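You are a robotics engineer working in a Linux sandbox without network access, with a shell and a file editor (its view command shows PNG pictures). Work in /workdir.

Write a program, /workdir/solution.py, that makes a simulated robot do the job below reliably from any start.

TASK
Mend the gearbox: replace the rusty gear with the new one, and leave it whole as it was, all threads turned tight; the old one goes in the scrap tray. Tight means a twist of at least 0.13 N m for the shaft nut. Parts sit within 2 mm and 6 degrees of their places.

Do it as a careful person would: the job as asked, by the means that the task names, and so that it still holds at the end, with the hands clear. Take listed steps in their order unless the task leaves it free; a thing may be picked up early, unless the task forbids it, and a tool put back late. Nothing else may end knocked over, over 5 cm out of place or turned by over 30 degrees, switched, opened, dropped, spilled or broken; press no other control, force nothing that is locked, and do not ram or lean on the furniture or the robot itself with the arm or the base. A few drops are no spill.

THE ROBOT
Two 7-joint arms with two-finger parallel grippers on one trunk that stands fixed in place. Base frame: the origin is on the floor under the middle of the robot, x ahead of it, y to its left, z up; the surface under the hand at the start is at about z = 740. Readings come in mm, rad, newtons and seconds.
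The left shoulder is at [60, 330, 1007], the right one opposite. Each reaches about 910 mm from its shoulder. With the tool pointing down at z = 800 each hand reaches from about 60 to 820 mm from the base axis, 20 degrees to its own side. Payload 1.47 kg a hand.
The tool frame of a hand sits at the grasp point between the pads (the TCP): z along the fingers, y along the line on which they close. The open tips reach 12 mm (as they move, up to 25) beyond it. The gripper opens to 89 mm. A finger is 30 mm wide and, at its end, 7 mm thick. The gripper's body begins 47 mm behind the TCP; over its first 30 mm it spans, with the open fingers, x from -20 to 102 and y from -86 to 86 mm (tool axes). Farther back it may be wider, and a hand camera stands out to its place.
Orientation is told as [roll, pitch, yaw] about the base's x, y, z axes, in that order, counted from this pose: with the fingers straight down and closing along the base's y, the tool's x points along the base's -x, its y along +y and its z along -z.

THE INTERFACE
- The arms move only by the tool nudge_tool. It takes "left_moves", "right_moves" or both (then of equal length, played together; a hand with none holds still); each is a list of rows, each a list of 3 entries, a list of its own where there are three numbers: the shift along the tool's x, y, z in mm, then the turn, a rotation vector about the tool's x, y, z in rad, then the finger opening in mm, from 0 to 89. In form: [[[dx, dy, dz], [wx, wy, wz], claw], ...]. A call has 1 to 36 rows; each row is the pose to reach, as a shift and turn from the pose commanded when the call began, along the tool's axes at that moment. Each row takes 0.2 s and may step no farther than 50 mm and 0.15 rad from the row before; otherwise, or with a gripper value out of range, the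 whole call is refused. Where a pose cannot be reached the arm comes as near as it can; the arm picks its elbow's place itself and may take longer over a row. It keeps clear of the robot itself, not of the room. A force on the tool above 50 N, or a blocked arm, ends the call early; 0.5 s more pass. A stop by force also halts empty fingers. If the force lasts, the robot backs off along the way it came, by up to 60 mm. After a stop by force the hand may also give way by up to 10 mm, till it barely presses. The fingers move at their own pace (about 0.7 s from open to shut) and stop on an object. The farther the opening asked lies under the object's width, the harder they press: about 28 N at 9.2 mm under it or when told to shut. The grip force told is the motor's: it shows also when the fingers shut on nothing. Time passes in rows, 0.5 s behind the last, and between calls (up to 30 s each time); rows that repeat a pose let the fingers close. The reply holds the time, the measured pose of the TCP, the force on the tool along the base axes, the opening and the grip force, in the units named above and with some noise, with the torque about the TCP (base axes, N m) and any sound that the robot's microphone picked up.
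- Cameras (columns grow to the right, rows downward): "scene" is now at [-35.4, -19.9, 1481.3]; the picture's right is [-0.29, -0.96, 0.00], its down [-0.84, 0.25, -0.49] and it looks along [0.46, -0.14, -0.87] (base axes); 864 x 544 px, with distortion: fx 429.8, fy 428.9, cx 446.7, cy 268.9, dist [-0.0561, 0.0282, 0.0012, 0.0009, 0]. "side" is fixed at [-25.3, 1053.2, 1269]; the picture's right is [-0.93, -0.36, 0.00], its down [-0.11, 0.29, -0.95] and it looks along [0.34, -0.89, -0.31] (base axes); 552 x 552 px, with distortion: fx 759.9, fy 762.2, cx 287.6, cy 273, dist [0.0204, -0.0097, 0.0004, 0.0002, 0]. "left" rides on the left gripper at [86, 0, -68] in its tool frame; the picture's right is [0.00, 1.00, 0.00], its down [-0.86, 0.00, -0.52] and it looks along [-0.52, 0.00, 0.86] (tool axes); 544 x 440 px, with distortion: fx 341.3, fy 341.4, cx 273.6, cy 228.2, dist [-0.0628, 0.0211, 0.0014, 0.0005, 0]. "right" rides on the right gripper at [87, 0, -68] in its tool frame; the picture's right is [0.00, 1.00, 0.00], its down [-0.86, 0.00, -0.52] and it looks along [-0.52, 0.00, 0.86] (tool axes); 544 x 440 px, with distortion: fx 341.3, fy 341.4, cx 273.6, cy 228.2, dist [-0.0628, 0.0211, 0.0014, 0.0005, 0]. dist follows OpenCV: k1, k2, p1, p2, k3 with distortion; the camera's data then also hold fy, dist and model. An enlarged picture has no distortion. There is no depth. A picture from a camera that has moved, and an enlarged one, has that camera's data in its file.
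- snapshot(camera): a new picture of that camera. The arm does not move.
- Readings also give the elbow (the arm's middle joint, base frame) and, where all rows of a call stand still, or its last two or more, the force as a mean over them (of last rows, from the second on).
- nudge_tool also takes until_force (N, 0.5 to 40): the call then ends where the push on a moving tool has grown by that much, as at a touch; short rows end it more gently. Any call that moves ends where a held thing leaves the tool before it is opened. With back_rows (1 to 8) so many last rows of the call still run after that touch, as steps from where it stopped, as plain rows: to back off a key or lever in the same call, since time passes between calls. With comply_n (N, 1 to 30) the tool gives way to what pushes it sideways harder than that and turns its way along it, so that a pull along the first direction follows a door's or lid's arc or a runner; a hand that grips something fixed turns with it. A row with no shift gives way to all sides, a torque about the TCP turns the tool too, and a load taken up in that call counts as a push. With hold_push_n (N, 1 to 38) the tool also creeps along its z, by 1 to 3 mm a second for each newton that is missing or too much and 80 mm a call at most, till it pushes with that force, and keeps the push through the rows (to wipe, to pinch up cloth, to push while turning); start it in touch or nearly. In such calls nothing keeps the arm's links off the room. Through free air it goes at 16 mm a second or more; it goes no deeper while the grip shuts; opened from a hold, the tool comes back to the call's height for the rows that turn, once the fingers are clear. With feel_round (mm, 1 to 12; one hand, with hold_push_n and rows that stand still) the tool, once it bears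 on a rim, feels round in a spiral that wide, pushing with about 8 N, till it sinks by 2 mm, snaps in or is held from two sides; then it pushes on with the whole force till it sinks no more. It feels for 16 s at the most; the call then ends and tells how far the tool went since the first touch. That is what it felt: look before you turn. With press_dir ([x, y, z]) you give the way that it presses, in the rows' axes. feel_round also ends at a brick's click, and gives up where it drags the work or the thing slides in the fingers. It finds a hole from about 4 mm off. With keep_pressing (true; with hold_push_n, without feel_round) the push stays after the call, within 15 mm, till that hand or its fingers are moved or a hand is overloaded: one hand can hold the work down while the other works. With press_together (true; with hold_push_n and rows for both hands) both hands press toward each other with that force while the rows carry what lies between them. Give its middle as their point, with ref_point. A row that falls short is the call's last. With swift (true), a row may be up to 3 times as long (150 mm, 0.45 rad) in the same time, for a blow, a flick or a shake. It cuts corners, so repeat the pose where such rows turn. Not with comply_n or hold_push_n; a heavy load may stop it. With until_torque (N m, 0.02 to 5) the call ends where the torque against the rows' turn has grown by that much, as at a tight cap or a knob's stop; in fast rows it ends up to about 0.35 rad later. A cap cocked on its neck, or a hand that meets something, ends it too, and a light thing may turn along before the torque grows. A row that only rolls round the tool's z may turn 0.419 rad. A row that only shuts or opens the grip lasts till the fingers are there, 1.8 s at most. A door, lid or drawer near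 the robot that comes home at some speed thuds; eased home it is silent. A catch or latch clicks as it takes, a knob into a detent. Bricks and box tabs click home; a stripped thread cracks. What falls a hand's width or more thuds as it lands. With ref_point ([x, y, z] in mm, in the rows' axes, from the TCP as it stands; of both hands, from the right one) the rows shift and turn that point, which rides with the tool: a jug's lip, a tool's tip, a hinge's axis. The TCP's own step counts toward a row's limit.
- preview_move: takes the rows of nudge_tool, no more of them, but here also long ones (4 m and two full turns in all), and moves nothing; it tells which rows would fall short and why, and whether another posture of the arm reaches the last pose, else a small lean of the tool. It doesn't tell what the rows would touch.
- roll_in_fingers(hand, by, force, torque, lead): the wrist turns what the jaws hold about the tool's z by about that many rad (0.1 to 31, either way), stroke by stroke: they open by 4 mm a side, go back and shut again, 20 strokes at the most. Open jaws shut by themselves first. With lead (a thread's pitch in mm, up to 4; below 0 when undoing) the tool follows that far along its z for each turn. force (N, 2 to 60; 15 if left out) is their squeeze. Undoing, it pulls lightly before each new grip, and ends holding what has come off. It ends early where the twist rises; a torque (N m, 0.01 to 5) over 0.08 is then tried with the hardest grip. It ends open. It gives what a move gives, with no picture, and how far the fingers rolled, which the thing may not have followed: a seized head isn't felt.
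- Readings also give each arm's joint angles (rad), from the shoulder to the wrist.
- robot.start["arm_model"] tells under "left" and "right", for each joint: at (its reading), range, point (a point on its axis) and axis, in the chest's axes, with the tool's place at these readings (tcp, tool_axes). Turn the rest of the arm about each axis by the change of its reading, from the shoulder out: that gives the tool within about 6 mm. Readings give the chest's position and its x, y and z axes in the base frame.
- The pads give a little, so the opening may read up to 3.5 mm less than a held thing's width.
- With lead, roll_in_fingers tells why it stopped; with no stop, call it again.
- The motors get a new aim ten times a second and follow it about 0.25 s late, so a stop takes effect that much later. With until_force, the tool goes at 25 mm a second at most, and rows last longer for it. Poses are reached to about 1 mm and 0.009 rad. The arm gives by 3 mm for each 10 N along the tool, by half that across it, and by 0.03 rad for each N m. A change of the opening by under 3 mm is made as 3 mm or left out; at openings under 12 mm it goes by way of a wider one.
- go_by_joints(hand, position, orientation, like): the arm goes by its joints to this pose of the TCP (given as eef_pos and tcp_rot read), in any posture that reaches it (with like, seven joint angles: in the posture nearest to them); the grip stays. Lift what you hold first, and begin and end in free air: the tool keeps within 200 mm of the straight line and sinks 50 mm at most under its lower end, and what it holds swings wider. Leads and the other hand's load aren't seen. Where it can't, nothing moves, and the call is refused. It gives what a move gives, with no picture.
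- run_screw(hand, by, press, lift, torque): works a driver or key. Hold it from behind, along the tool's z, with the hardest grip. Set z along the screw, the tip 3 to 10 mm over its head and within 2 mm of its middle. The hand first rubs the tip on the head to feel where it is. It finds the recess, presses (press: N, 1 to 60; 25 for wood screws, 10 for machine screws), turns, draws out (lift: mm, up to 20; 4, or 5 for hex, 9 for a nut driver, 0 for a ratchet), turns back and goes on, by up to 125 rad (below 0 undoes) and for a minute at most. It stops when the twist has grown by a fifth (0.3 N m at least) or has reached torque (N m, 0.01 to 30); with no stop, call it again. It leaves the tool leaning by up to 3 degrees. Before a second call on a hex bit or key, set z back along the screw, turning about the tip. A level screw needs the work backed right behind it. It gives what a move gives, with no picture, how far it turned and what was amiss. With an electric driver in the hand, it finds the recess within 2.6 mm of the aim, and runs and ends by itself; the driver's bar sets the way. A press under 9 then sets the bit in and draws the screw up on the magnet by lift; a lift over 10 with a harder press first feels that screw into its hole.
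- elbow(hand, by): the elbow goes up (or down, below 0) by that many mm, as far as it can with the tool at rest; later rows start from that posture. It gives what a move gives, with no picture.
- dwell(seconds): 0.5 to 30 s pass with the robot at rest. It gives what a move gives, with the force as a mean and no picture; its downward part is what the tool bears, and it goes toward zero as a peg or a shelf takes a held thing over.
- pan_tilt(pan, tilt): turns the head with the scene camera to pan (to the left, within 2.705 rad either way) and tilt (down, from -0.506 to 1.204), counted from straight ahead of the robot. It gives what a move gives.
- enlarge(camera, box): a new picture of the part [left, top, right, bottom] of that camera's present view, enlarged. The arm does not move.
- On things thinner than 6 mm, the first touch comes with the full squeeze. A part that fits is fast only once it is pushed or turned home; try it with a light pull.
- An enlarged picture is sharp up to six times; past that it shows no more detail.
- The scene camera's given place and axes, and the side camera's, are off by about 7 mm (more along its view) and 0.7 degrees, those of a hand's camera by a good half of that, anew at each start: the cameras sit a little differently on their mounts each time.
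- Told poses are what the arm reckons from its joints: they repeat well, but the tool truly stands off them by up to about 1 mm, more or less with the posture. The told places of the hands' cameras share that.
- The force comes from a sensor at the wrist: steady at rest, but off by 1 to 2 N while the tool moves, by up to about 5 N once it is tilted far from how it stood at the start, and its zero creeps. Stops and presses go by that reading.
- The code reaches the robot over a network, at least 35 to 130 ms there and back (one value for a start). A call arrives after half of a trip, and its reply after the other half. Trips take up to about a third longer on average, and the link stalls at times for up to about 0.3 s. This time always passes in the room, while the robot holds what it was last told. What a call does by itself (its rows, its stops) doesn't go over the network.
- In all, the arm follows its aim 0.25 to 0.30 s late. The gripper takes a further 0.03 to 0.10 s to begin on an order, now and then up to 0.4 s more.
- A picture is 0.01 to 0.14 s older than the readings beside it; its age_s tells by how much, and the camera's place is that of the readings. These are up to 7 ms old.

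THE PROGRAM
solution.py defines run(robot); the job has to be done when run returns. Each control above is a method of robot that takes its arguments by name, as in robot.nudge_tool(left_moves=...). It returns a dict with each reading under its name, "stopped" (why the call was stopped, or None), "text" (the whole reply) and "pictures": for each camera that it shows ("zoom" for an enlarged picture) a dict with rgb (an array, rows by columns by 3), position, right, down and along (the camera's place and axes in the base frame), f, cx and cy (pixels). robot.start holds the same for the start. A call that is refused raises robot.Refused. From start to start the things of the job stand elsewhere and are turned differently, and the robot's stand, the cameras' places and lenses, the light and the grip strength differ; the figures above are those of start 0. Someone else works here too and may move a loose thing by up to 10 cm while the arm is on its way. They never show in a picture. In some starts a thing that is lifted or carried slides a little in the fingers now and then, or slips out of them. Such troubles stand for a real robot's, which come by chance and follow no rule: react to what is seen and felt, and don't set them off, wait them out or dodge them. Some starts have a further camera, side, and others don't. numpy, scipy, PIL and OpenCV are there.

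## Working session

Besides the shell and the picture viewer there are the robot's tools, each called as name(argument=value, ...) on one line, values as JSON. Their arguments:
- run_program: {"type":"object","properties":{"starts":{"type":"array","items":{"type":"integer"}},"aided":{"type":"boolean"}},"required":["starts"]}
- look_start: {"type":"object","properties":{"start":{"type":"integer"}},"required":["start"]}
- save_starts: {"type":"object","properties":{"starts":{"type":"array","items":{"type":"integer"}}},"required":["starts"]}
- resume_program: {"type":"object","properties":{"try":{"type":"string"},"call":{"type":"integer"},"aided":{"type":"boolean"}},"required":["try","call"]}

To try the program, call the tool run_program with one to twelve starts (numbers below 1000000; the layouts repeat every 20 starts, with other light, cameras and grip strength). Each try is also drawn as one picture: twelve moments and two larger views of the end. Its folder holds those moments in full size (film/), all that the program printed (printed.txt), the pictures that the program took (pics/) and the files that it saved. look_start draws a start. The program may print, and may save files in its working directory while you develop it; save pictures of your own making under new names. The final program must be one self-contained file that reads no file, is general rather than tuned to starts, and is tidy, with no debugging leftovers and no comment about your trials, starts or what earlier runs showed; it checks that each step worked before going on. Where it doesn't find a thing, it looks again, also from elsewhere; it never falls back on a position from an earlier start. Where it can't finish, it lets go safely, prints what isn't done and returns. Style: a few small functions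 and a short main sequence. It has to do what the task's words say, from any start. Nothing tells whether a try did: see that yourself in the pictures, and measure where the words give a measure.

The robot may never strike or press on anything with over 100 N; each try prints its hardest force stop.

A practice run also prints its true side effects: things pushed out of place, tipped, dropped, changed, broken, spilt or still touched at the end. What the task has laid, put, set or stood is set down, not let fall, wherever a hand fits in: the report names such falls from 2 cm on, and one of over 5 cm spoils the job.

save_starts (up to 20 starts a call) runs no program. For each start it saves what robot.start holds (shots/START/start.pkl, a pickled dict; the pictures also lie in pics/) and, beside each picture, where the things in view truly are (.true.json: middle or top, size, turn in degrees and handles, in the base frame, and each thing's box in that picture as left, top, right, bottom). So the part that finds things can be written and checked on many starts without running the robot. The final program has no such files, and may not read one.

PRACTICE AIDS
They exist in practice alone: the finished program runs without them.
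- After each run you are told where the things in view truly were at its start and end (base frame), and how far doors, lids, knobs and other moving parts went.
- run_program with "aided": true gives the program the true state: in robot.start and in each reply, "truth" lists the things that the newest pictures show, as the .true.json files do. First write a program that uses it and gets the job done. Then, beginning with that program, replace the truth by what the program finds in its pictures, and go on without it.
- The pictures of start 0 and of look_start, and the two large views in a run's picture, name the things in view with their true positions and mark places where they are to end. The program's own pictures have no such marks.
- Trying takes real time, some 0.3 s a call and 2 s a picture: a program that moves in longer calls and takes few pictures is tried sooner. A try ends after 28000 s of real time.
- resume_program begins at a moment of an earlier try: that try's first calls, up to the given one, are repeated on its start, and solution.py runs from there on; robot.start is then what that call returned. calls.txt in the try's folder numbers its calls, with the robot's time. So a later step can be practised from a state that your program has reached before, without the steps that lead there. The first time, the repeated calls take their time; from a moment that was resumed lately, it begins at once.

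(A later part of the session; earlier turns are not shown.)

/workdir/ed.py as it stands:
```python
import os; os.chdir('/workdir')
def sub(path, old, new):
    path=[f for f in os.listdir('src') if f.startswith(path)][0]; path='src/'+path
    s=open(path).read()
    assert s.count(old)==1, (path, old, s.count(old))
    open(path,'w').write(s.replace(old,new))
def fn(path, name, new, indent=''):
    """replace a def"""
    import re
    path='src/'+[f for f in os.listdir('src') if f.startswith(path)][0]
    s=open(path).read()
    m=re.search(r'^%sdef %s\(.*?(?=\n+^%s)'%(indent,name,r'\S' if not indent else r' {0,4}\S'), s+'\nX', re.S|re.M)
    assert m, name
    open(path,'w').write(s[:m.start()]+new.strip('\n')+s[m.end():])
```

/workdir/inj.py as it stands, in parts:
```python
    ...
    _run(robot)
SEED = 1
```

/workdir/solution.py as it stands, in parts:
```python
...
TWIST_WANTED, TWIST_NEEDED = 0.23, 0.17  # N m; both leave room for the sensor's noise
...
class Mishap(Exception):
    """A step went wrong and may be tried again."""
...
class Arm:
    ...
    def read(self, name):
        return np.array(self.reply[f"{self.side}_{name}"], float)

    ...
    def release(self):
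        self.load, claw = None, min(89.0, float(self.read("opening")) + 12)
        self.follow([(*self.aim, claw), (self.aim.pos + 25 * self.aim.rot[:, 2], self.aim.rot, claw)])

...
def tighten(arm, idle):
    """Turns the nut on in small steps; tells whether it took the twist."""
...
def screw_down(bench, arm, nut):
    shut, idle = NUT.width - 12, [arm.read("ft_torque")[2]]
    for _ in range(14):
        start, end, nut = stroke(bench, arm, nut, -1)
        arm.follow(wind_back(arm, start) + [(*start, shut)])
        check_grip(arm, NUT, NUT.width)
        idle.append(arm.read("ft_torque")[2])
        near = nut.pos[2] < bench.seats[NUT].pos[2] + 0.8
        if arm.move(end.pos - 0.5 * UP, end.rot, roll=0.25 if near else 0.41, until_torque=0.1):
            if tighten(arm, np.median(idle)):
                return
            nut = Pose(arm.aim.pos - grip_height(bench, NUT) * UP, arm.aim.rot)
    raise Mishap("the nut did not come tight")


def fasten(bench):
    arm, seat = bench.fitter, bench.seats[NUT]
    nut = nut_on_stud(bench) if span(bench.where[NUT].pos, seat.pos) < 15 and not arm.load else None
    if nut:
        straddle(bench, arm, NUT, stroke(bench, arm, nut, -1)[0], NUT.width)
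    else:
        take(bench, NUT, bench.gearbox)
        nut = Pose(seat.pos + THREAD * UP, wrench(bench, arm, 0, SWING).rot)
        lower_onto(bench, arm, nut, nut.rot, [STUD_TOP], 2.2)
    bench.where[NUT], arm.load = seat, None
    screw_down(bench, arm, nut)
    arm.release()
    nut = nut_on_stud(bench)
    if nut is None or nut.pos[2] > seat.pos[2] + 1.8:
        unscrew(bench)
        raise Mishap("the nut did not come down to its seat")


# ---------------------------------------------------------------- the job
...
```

run_program(starts=[200,201,202,203,204,205,206,207,208,209,210,211])

```text
start 200: the program ran to its end; ended at 502 s after 297 calls; force stops 0; side effects: none; picture: runs/029_start200/film.png
truly, at the start (base frame, mm): new gear middle [369.0, 278.0, 766.0], turned -90.0 degrees; blue-ringed gear middle [415.0, -131.0, 799.0], turned -90.0 degrees; yellow-ringed gear middle [415.0, -131.0, 812.0], turned -90.0 degrees; red-ringed gear middle [415.0, -131.0, 825.0], turned -90.0 degrees; bridge plate middle [415.0, -110.0, 836.0], turned -90.0 degrees; shaft nut middle [415.0, -131.0, 848.0], turned -90.0 degrees; rusty gear middle [415.0, -131.0, 786.0], turned -90.0 degrees; scrap tray top [299.0, -418.0, 744.0], turned -89.0 degrees; gearbox case middle [415.0, -110.0, 796.0], turned -90.0 degrees; scrap tray middle [299.0, -418.0, 757.0], turned -89.0 degrees; spare gear board middle [329.0, 198.0, 752.0], turned -90.0 degrees; yellow wiping cloth middle [544.0, 191.0, 756.0], its own corners [[503.0, 228.0, 741.0], [589.0, 198.0, 741.0], [486.0, 136.0, 766.0], [437.0, 230.0, 742.0]], 32% lying open
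truly, at the end (base frame, mm): new gear middle [415.0, -131.0, 786.0], turned -90.0 degrees; blue-ringed gear middle [415.0, -131.0, 799.0], turned -90.0 degrees; yellow-ringed gear middle [415.0, -131.0, 812.0], turned -90.0 degrees; red-ringed gear middle [415.0, -131.0, 825.0], turned -90.0 degrees; bridge plate middle [416.0, -110.0, 836.0], turned -90.0 degrees; shaft nut middle [415.0, -131.0, 848.0], turned 126.0 degrees; rusty gear middle [299.0, -416.0, 750.0], turned -133.0 degrees; scrap tray top [299.0, -418.0, 744.0], turned -89.0 degrees; scrap tray middle [299.0, -418.0, 757.0], turned -89.0 degrees; white wiping cloth middle [528.0, 421.0, 763.0], its own corners [[542.0, 331.0, 741.0], [554.0, 415.0, 741.0], [535.0, 505.0, 741.0], [524.0, 348.0, 749.0]], 18% lying open
Setback: the blue-ringed gear has left the fingers

start 201: the program ran to its end; ended at 495 s after 280 calls; force stops 0; side effects: none; picture: runs/029_start201/film.png
truly, at the start (base frame, mm): new gear middle [560.0, 341.0, 766.0], turned -94.0 degrees; blue-ringed gear middle [615.0, -31.0, 799.0], turned -90.0 degrees; yellow-ringed gear middle [615.0, -31.0, 812.0], turned -90.0 degrees; red-ringed gear middle [615.0, -31.0, 825.0], turned -90.0 degrees; bridge plate middle [615.0, -10.0, 836.0], turned -90.0 degrees; shaft nut middle [615.0, -31.0, 848.0], turned -90.0 degrees; rusty gear middle [615.0, -31.0, 786.0], turned -90.0 degrees; scrap tray top [540.0, -293.0, 744.0], turned -67.0 degrees; spare gear board middle [514.0, 265.0, 752.0], turned -94.0 degrees; gearbox case middle [615.0, -10.0, 796.0], turned -90.0 degrees; yellow wiping cloth middle [744.0, 291.0, 756.0], its own corners [[703.0, 328.0, 741.0], [789.0, 298.0, 741.0],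 [686.0, 236.0, 766.0], [637.0, 330.0, 742.0]], 32% lying open
truly, at the end (base frame, mm): new gear middle [615.0, -31.0, 786.0], turned -90.0 degrees; blue-ringed gear middle [615.0, -30.0, 799.0], turned -90.0 degrees; yellow-ringed gear middle [615.0, -30.0, 812.0], turned -91.0 degrees; red-ringed gear middle [615.0, -30.0, 825.0], turned -91.0 degrees; bridge plate middle [615.0, -10.0, 836.0], turned -91.0 degrees; shaft nut middle [615.0, -31.0, 848.0], turned 126.0 degrees; rusty gear middle [541.0, -291.0, 750.0], turned -112.0 degrees; scrap tray top [540.0, -293.0, 744.0], turned -67.0 degrees

start 202: the program ran to its end; ended at 479 s after 275 calls; force stops 0; side effects: none; picture: runs/029_start202/film.png
truly, at the start (base frame, mm): new gear middle [524.0, 339.0, 766.0], turned -93.0 degrees; blue-ringed gear middle [565.0, -81.0, 799.0], turned -90.0 degrees; yellow-ringed gear middle [565.0, -81.0, 812.0], turned -90.0 degrees; red-ringed gear middle [565.0, -81.0, 825.0], turned -90.0 degrees; bridge plate middle [565.0, -60.0, 836.0], turned -90.0 degrees; shaft nut middle [565.0, -81.0, 848.0], turned -90.0 degrees; rusty gear middle [565.0, -81.0, 786.0], turned -90.0 degrees; scrap tray top [480.0, -338.0, 744.0], turned -106.0 degrees; scrap tray middle [480.0, -338.0, 757.0], turned -106.0 degrees; spare gear board middle [480.0, 261.0, 752.0], turned -93.0 degrees; gearbox case middle [565.0, -60.0, 796.0], turned -90.0 degrees; yellow wiping cloth middle [694.0, 241.0, 756.0], its own corners [[653.0, 278.0, 741.0], [739.0, 248.0, 741.0], [636.0, 186.0, 766.0], [587.0, 280.0, 742.0]], 32% lying open
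truly, at the end (base frame, mm): new gear middle [565.0, -81.0, 786.0], turned -90.0 degrees; blue-ringed gear middle [565.0, -81.0, 799.0], turned -90.0 degrees; yellow-ringed gear middle [565.0, -81.0, 812.0], turned -90.0 degrees; red-ringed gear middle [565.0, -81.0, 825.0], turned -91.0 degrees; bridge plate middle [565.0, -60.0, 836.0], turned -91.0 degrees; shaft nut middle [565.0, -81.0, 848.0], turned 119.0 degrees; rusty gear middle [480.0, -338.0, 750.0], turned -151.0 degrees; scrap tray top [480.0, -338.0, 744.0], turned -106.0 degrees; scrap tray middle [480.0, -338.0, 757.0], turned -106.0 degrees

start 203: the program ran to its end; ended at 524 s after 315 calls; force stops 0; side effects: none; picture: runs/029_start203/film.png
truly, at the start (base frame, mm): new gear middle [524.0, 304.0, 766.0], turned -93.0 degrees; blue-ringed gear middle [565.0, -81.0, 799.0], turned -90.0 degrees; yellow-ringed gear middle [565.0, -81.0, 812.0], turned -90.0 degrees; red-ringed gear middle [565.0, -81.0, 825.0], turned -90.0 degrees; bridge plate middle [565.0, -60.0, 836.0], turned -90.0 degrees; shaft nut middle [565.0, -81.0, 848.0], turned -90.0 degrees; rusty gear middle [565.0, -81.0, 786.0], turned -90.0 degrees; scrap tray top [491.0, -305.0, 744.0], turned -64.0 degrees; spare gear board middle [479.0, 227.0, 752.0], turned -93.0 degrees; scrap tray middle [491.0, -305.0, 757.0], turned -64.0 degrees; gearbox case middle [565.0, -60.0, 796.0], turned -90.0 degrees
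truly, at the end (base frame, mm): new gear middle [565.0, -81.0, 786.0], turned -91.0 degrees; blue-ringed gear middle [565.0, -81.0, 799.0], turned -91.0 degrees; yellow-ringed gear middle [565.0, -81.0, 812.0], turned -91.0 degrees; red-ringed gear middle [565.0, -81.0, 825.0], turned -91.0 degrees; bridge plate middle [565.0, -60.0, 836.0], turned -91.0 degrees; shaft nut middle [565.0, -81.0, 848.0], turned 119.0 degrees; rusty gear middle [493.0, -305.0, 750.0], turned -106.0 degrees; scrap tray top [491.0, -305.0, 744.0], turned -64.0 degrees
Setback: the new gear has left the fingers
Setback: the blue-ringed gear has left the fingers

start 204: the program ran to its end; ended at 469 s after 274 calls; force stops 0; side effects: none; picture: runs/029_start204/film.png
truly, at the start (base frame, mm): new gear middle [430.0, 295.0, 767.0], turned -90.0 degrees; blue-ringed gear middle [465.0, -81.0, 799.0], turned -90.0 degrees; yellow-ringed gear middle [465.0, -81.0, 812.0], turned -90.0 degrees; red-ringed gear middle [465.0, -81.0, 825.0], turned -90.0 degrees; bridge plate middle [465.0, -60.0, 836.0], turned -90.0 degrees; shaft nut middle [465.0, -81.0, 848.0], turned -90.0 degrees; rusty gear middle [465.0, -81.0, 786.0], turned -90.0 degrees; scrap tray top [377.0, -369.0, 744.0], turned -93.0 degrees; spare gear board middle [390.0, 215.0, 753.0], turned -90.0 degrees; gearbox case middle [465.0, -60.0, 796.0], turned -90.0 degrees; scrap tray middle [377.0, -369.0, 757.0], turned -93.0 degrees; yellow wiping cloth middle [594.0, 241.0, 756.0], its own corners [[554.0, 280.0, 741.0], [639.0, 248.0, 741.0], [536.0, 184.0, 767.0], [487.0, 280.0, 740.0]], 32% lying open
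truly, at the end (base frame, mm): new gear middle [465.0, -81.0, 786.0], turned -90.0 degrees; blue-ringed gear middle [465.0, -81.0, 799.0], turned -90.0 degrees; yellow-ringed gear middle [465.0, -81.0, 812.0], turned -90.0 degrees; red-ringed gear middle [465.0, -81.0, 825.0], turned -90.0 degrees; bridge plate middle [465.0, -60.0, 836.0], turned -90.0 degrees; shaft nut middle [465.0, -81.0, 848.0], turned 129.0 degrees; rusty gear middle [376.0, -369.0, 750.0], turned -138.0 degrees; scrap tray top [377.0, -369.0, 744.0], turned -93.0 degrees; scrap tray middle [377.0, -369.0, 757.0], turned -93.0 degrees

start 205: the program ran to its end; ended at 429 s after 240 calls; force stops 0; side effects: none; picture: runs/029_start205/film.png
truly, at the start (base frame, mm): new gear middle [395.0, 452.0, 766.0], turned -90.0 degrees; blue-ringed gear middle [465.0, 69.0, 799.0], turned -90.0 degrees; yellow-ringed gear middle [465.0, 69.0, 812.0], turned -90.0 degrees; red-ringed gear middle [465.0, 69.0, 825.0], turned -90.0 degrees; bridge plate middle [465.0, 90.0, 836.0], turned -90.0 degrees; shaft nut middle [465.0, 69.0, 848.0], turned -90.0 degrees; rusty gear middle [465.0, 69.0, 786.0], turned -90.0 degrees; scrap tray top [373.0, -216.0, 744.0], turned -72.0 degrees; spare gear board middle [355.0, 372.0, 752.0], turned -90.0 degrees; gearbox case middle [465.0, 90.0, 796.0], turned -90.0 degrees; scrap tray middle [373.0, -216.0, 757.0], turned -72.0 degrees; yellow wiping cloth middle [594.0, 391.0, 756.0], its own corners [[553.0, 428.0, 741.0], [639.0, 398.0, 741.0], [536.0, 336.0, 766.0], [487.0, 430.0, 742.0]], 32% lying open
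truly, at the end (base frame, mm): new gear middle [465.0, 69.0, 786.0], turned -90.0 degrees; blue-ringed gear middle [465.0, 69.0, 799.0], turned -91.0 degrees; yellow-ringed gear middle [465.0, 69.0, 812.0], turned -90.0 degrees; red-ringed gear middle [465.0, 69.0, 825.0], turned -90.0 degrees; bridge plate middle [465.0, 91.0, 836.0], turned -91.0 degrees; shaft nut middle [465.0, 69.0, 848.0], turned 122.0 degrees; rusty gear middle [375.0, -216.0, 750.0], turned -27.0 degrees; scrap tray top [373.0, -216.0, 744.0], turned -72.0 degrees; spare gear board middle [355.0, 372.0, 752.0], turned -90.0 degrees

start 206: the program ran to its end; ended at 465 s after 271 calls; force stops 0; side effects: none; picture: runs/029_start206/film.png
truly, at the start (base frame, mm): new gear middle [420.0, 384.0, 766.0], turned -89.0 degrees; blue-ringed gear middle [465.0, 19.0, 799.0], turned -90.0 degrees; yellow-ringed gear middle [465.0, 19.0, 812.0], turned -90.0 degrees; red-ringed gear middle [465.0, 19.0, 825.0], turned -90.0 degrees; bridge plate middle [465.0, 40.0, 836.0], turned -90.0 degrees; shaft nut middle [465.0, 19.0, 848.0], turned -90.0 degrees; rusty gear middle [465.0, 19.0, 786.0], turned -90.0 degrees; scrap tray top [364.0, -239.0, 744.0], turned -111.0 degrees; gearbox case middle [465.0, 40.0, 796.0], turned -90.0 degrees; spare gear board middle [381.0, 304.0, 752.0], turned -89.0 degrees; scrap tray middle [364.0, -239.0, 757.0], turned -111.0 degrees
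truly, at the end (base frame, mm): new gear middle [465.0, 19.0, 786.0], turned -90.0 degrees; blue-ringed gear middle [465.0, 19.0, 799.0], turned -90.0 degrees; yellow-ringed gear middle [465.0, 19.0, 812.0], turned -91.0 degrees; red-ringed gear middle [465.0, 19.0, 825.0], turned -90.0 degrees; bridge plate middle [465.0, 40.0, 836.0], turned -91.0 degrees; shaft nut middle [465.0, 19.0, 848.0], turned 116.0 degrees; rusty gear middle [366.0, -240.0, 750.0], turned -67.0 degrees; scrap tray top [364.0, -239.0, 744.0], turned -111.0 degrees; spare gear board middle [381.0, 304.0, 752.0], turned -89.0 degrees; scrap tray middle [364.0, -239.0, 757.0], turned -111.0 degrees
Setback: the red-ringed gear has left the fingers
Setback: the fingers did not get round the red-ringed gear

start 207: the program ran to its end; ended at 496 s after 282 calls; force stops 0; side effects: none; picture: runs/029_start207/film.png
truly, at the start (base frame, mm): new gear middle [599.0, 329.0, 766.0], turned -90.0 degrees; blue-ringed gear middle [665.0, -81.0, 799.0], turned -90.0 degrees; yellow-ringed gear middle [665.0, -81.0, 812.0], turned -90.0 degrees; red-ringed gear middle [665.0, -81.0, 825.0], turned -90.0 degrees; bridge plate middle [665.0, -60.0, 836.0], turned -90.0 degrees; shaft nut middle [665.0, -81.0, 848.0], turned -90.0 degrees; rusty gear middle [665.0, -81.0, 786.0], turned -90.0 degrees; scrap tray top [555.0, -332.0, 744.0], turned -74.0 degrees; spare gear board middle [559.0, 249.0, 752.0], turned -90.0 degrees
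truly, at the end (base frame, mm): new gear middle [665.0, -81.0, 786.0], turned -90.0 degrees; blue-ringed gear middle [665.0, -81.0, 799.0], turned -90.0 degrees; yellow-ringed gear middle [665.0, -81.0, 812.0], turned -90.0 degrees; red-ringed gear middle [665.0, -81.0, 825.0], turned -90.0 degrees; bridge plate middle [665.0, -60.0, 836.0], turned -90.0 degrees; shaft nut middle [665.0, -81.0, 848.0], turned 115.0 degrees; rusty gear middle [557.0, -331.0, 750.0], turned -119.0 degrees; scrap tray top [555.0, -332.0, 744.0], turned -74.0 degrees

start 208: the program ran to its end; ended at 433 s after 243 calls; force stops 0; side effects: none; picture: runs/029_start208/film.png
truly, at the start (base frame, mm): new gear middle [367.0, 360.0, 766.0], turned -92.0 degrees; blue-ringed gear middle [415.0, -31.0, 799.0], turned -90.0 degrees; yellow-ringed gear middle [415.0, -31.0, 812.0], turned -90.0 degrees; red-ringed gear middle [415.0, -31.0, 825.0], turned -90.0 degrees; bridge plate middle [415.0, -10.0, 836.0], turned -90.0 degrees; shaft nut middle [415.0, -31.0, 848.0], turned -90.0 degrees; rusty gear middle [415.0, -31.0, 786.0], turned -90.0 degrees; scrap tray top [313.0, -257.0, 744.0], turned -126.0 degrees; gearbox case middle [415.0, -10.0, 796.0], turned -90.0 degrees; spare gear board middle [324.0, 282.0, 752.0], turned -92.0 degrees; scrap tray middle [313.0, -257.0, 757.0], turned -126.0 degrees; yellow wiping cloth middle [544.0, 291.0, 756.0], its own corners [[504.0, 328.0, 741.0], [590.0, 298.0, 741.0], [486.0, 236.0, 766.0], [437.0, 330.0, 742.0]], 32% lying open; gearbox leaflet middle [693.0, 4.0, 873.0], turned -91.0 degrees
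truly, at the end (base frame, mm): new gear middle [415.0, -31.0, 786.0], turned -90.0 degrees; blue-ringed gear middle [415.0, -31.0, 799.0], turned -91.0 degrees; yellow-ringed gear middle [415.0, -31.0, 812.0], turned -90.0 degrees; red-ringed gear middle [415.0, -31.0, 825.0], turned -91.0 degrees; bridge plate middle [415.0, -11.0, 836.0], turned -91.0 degrees; shaft nut middle [415.0, -31.0, 848.0], turned 106.0 degrees; rusty gear middle [315.0, -259.0, 750.0], turned -81.0 degrees; scrap tray top [313.0, -257.0, 744.0], turned -126.0 degrees; spare gear board middle [324.0, 282.0, 752.0], turned -92.0 degrees; white wiping cloth middle [528.0, 521.0, 763.0], its own corners [[542.0, 430.0, 741.0], [554.0, 515.0, 741.0], [535.0, 605.0, 741.0], [525.0, 448.0, 749.0]], 18% lying open; scrap tray middle [313.0, -257.0, 757.0], turned -126.0 degrees

start 209: the program ran to its end; ended at 505 s after 305 calls; force stops 0; side effects: none; picture: runs/029_start209/film.png
truly, at the start (base frame, mm): new gear middle [403.0, 289.0, 766.0], turned -84.0 degrees; blue-ringed gear middle [465.0, -81.0, 799.0], turned -90.0 degrees; yellow-ringed gear middle [465.0, -81.0, 812.0], turned -90.0 degrees; red-ringed gear middle [465.0, -81.0, 825.0], turned -90.0 degrees; bridge plate middle [465.0, -60.0, 836.0], turned -90.0 degrees; shaft nut middle [465.0, -81.0, 848.0], turned -90.0 degrees; rusty gear middle [465.0, -81.0, 786.0], turned -90.0 degrees; scrap tray top [346.0, -311.0, 744.0], turned -94.0 degrees; spare gear board middle [372.0, 206.0, 752.0], turned -84.0 degrees; gearbox case middle [465.0, -60.0, 796.0], turned -90.0 degrees; yellow wiping cloth middle [594.0, 241.0, 756.0], its own corners [[553.0, 278.0, 741.0], [639.0, 248.0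, 741.0], [536.0, 186.0, 766.0], [487.0, 280.0, 742.0]], 32% lying open; scrap tray middle [346.0, -311.0, 757.0], turned -94.0 degrees; gearbox leaflet middle [725.0, -50.0, 873.0], turned -90.0 degrees
truly, at the end (base frame, mm): new gear middle [465.0, -81.0, 786.0], turned -90.0 degrees; blue-ringed gear middle [465.0, -81.0, 799.0], turned -90.0 degrees; yellow-ringed gear middle [465.0, -81.0, 812.0], turned -103.0 degrees; red-ringed gear middle [465.0, -81.0, 825.0], turned -90.0 degrees; bridge plate middle [466.0, -60.0, 836.0], turned -90.0 degrees; shaft nut middle [465.0, -81.0, 848.0], turned 130.0 degrees; rusty gear middle [349.0, -310.0, 750.0], turned -144.0 degrees; scrap tray top [346.0, -311.0, 744.0], turned -94.0 degrees; scrap tray middle [346.0, -311.0, 757.0], turned -94.0 degrees
Setback: the red-ringed gear has left the fingers
Setback: the red-ringed gear has left the fingers

start 210: the program ran to its end; ended at 464 s after 276 calls; force stops 0; side effects: none; picture: runs/029_start210/film.png
truly, at the start (base frame, mm): new gear middle [365.0, 276.0, 766.0], turned -89.0 degrees; blue-ringed gear middle [415.0, -131.0, 799.0], turned -90.0 degrees; yellow-ringed gear middle [415.0, -131.0, 812.0], turned -90.0 degrees; red-ringed gear middle [415.0, -131.0, 825.0], turned -90.0 degrees; bridge plate middle [415.0, -110.0, 836.0], turned -90.0 degrees; shaft nut middle [415.0, -131.0, 848.0], turned -90.0 degrees; rusty gear middle [415.0, -131.0, 786.0], turned -90.0 degrees; scrap tray top [311.0, -380.0, 744.0], turned -92.0 degrees; spare gear board middle [326.0, 195.0, 752.0], turned -89.0 degrees; gearbox case middle [415.0, -110.0, 796.0], turned -90.0 degrees; yellow wiping cloth middle [544.0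, 191.0, 756.0], its own corners [[503.0, 228.0, 741.0], [589.0, 198.0, 741.0], [486.0, 136.0, 766.0], [437.0, 230.0, 742.0]], 32% lying open; scrap tray middle [311.0, -380.0, 757.0], turned -92.0 degrees; gearbox leaflet middle [683.0, -84.0, 873.0], turned -91.0 degrees
truly, at the end (base frame, mm): new gear middle [415.0, -131.0, 786.0], turned -90.0 degrees; blue-ringed gear middle [415.0, -131.0, 799.0], turned -90.0 degrees; yellow-ringed gear middle [415.0, -131.0, 812.0], turned -90.0 degrees; red-ringed gear middle [415.0, -131.0, 825.0], turned -90.0 degrees; bridge plate middle [415.0, -110.0, 836.0], turned -91.0 degrees; shaft nut middle [415.0, -131.0, 848.0], turned 121.0 degrees; rusty gear middle [312.0, -380.0, 750.0], turned -137.0 degrees; scrap tray top [311.0, -380.0, 744.0], turned -92.0 degrees; scrap tray middle [311.0, -380.0, 757.0], turned -92.0 degrees; white wiping cloth middle [528.0, 421.0, 763.0], its own corners [[542.0, 331.0, 741.0], [554.0, 415.0, 741.0], [535.0, 505.0, 741.0], [524.0, 348.0, 749.0]], 18% lying open

start 211: the program ran to its end; ended at 431 s after 256 calls; force stops 0; side effects: none; picture: runs/029_start211/film.png
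truly, at the start (base frame, mm): new gear middle [357.0, 251.0, 766.0], turned -92.0 degrees; blue-ringed gear middle [415.0, -131.0, 799.0], turned -90.0 degrees; yellow-ringed gear middle [415.0, -131.0, 812.0], turned -90.0 degrees; red-ringed gear middle [415.0, -131.0, 825.0], turned -90.0 degrees; bridge plate middle [415.0, -110.0, 836.0], turned -90.0 degrees; shaft nut middle [415.0, -131.0, 848.0], turned -90.0 degrees; rusty gear middle [415.0, -131.0, 786.0], turned -90.0 degrees; scrap tray top [334.0, -364.0, 744.0], turned -64.0 degrees; spare gear board middle [314.0, 173.0, 752.0], turned -92.0 degrees; scrap tray middle [334.0, -364.0, 757.0], turned -64.0 degrees; yellow wiping cloth middle [544.0, 191.0, 756.0], its own corners [[503.0, 228.0, 741.0], [589.0, 198.0, 741.0], [486.0, 136.0, 766.0], [437.0, 230.0, 742.0]], 32% lying open; gearbox case middle [415.0, -110.0, 796.0], turned -90.0 degrees; gearbox leaflet middle [680.0, -98.0, 873.0], turned -90.0 degrees
truly, at the end (base frame, mm): new gear middle [415.0, -131.0, 786.0], turned -90.0 degrees; blue-ringed gear middle [415.0, -131.0, 799.0], turned -90.0 degrees; yellow-ringed gear middle [415.0, -131.0, 812.0], turned -90.0 degrees; red-ringed gear middle [415.0, -131.0, 825.0], turned -90.0 degrees; bridge plate middle [415.0, -110.0, 836.0], turned -91.0 degrees; shaft nut middle [415.0, -131.0, 848.0], turned 122.0 degrees; rusty gear middle [335.0, -363.0, 750.0], turned -109.0 degrees; scrap tray top [334.0, -364.0, 744.0], turned -64.0 degrees; scrap tray middle [334.0, -364.0, 757.0], turned -64.0 degrees; white wiping cloth middle [528.0, 421.0, 763.0], its own corners [[542.0, 331.0, 741.0], [554.0, 415.0, 741.0], [535.0, 505.0, 741.0], [524.0, 348.0, 749.0]], 18% lying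 open
Setback: the new gear has left the fingers
```

View /workdir/runs/029_start209/film.png

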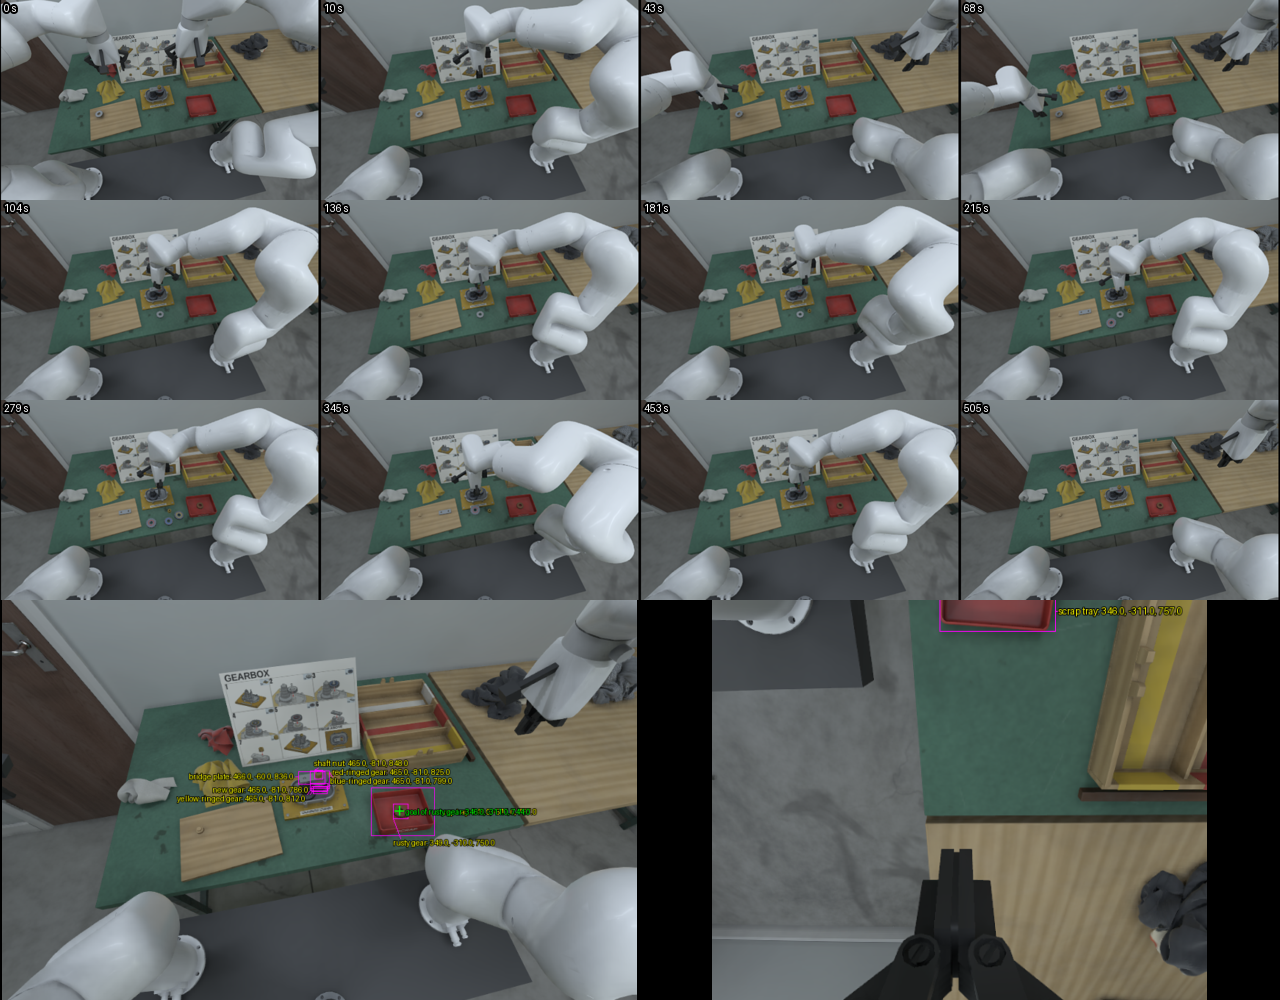

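```bash
cd /workdir; cp solution.py final_029.py; ls runs/029_start209; tail -25 runs/029_start209/calls.txt | cut -c1-200; grep -n -A22 "^def tighten" src/h_steps.py
```

```text
calls.txt
film
film.png
pics
printed.txt
solution.py
281 456.4 s nudge_tool
282 461.1 s nudge_tool
283 464.3 s nudge_tool
284 468.9 s nudge_tool
285 472.2 s nudge_tool
286 476.8 s nudge_tool
287 481.6 s nudge_tool
288 486.2 s nudge_tool
289 487.9 s nudge_tool
290 488.6 s nudge_tool
291 489.4 s nudge_tool
292 490.2 s nudge_tool
293 491.0 s nudge_tool
294 491.8 s nudge_tool
295 492.6 s nudge_tool
296 493.4 s nudge_tool
297 494.7 s nudge_tool
298 495.7 s nudge_tool
299 496.8 s dwell
300 496.8 s enlarge
301 498.4 s nudge_tool
302 500.9 s nudge_tool
303 501.6 s nudge_tool
304 502.6 s nudge_tool
305 504.7 s go_by_joints
139:def tighten(arm, idle):
140-    """Turns the nut on in small steps; tells whether it took the twist."""
141-    readings, twist, width = [idle], 0.0, arm.read("opening")
142-    while twist < TWIST_WANTED and arm.read("opening") < width + 1.2:
143-        pose = Pose(arm.aim.pos, arm.aim.rot @ spin(-0.06))
144-        if abs(arm.wrist(pose)) > SWING + 0.25 or (len(readings) > 8 and twist < 0.06):
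145-            return False
146-        arm.move(*pose)
147-        readings.append(arm.read("ft_torque")[2])
148-        twist = max(twist, np.mean(readings[-2:]) - idle)
149-    LOG("twists", np.array(readings))
150-    return twist >= TWIST_NEEDED
151-
152-
153-def screw_down(bench, arm, nut):
154-    shut, idle = NUT.width - 12, [arm.read("ft_torque")[2]]
155-    for _ in range(14):
156-        start, end, nut = stroke(bench, arm, nut, -1)
157-        arm.follow(wind_back(arm, start) + [(*start, shut)])
158-        check_grip(arm, NUT, NUT.width)
159-        idle.append(arm.read("ft_torque")[2])
160-        near = nut.pos[2] < bench.seats[NUT].pos[2] + 0.8
161-        if arm.move(end.pos - 0.5 * UP, end.rot, roll=0.25 if near else 0.41, until_torque=0.1):
```

```bash
cd /workdir && cat > /tmp/e.py <<'EOF'
from ed import *
sub('h','"""Turns the nut on in small steps; tells whether it took the twist."""','"""Turns the nut on in small steps; gives the twist that it took."""')
sub('h','''(len(readings) > 8 and twist < 0.06):
            return False''','''(len(readings) > 8 and twist < 0.06):
            return 0.0''')
sub('h','    return twist >= TWIST_NEEDED\n','    return twist\n')
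sub('h','''def screw_down(bench, arm, nut):
''','''def screw_down(bench, arm, nut):
    """Turns the nut on, stroke by stroke, till it is tight; gives the twist."""
''')
sub('h','''            if tighten(arm, np.median(idle)):
                return
''','''            twist = tighten(arm, np.median(idle))
            if twist >= TWIST_NEEDED:
                return twist
''')
sub('h','    screw_down(bench, arm, nut)\n    arm.release()','    twist = screw_down(bench, arm, nut)\n    arm.release()')
sub('h','''        raise Mishap("the nut did not come down to its seat")
''','''        raise Mishap("the nut did not come down to its seat")
    print(f"The nut is on its seat, tightened to {twist:.2f} N m.")
''')
EOF
PYTHONPATH=/workdir python3 /tmp/e.py; sed -i 's/^SEED = 1/SEED = 7/' inj.py; ./mk inj.py; python3 -c "import ast;ast.parse(open('solution.py').read())"
```

```text
(no output)
```

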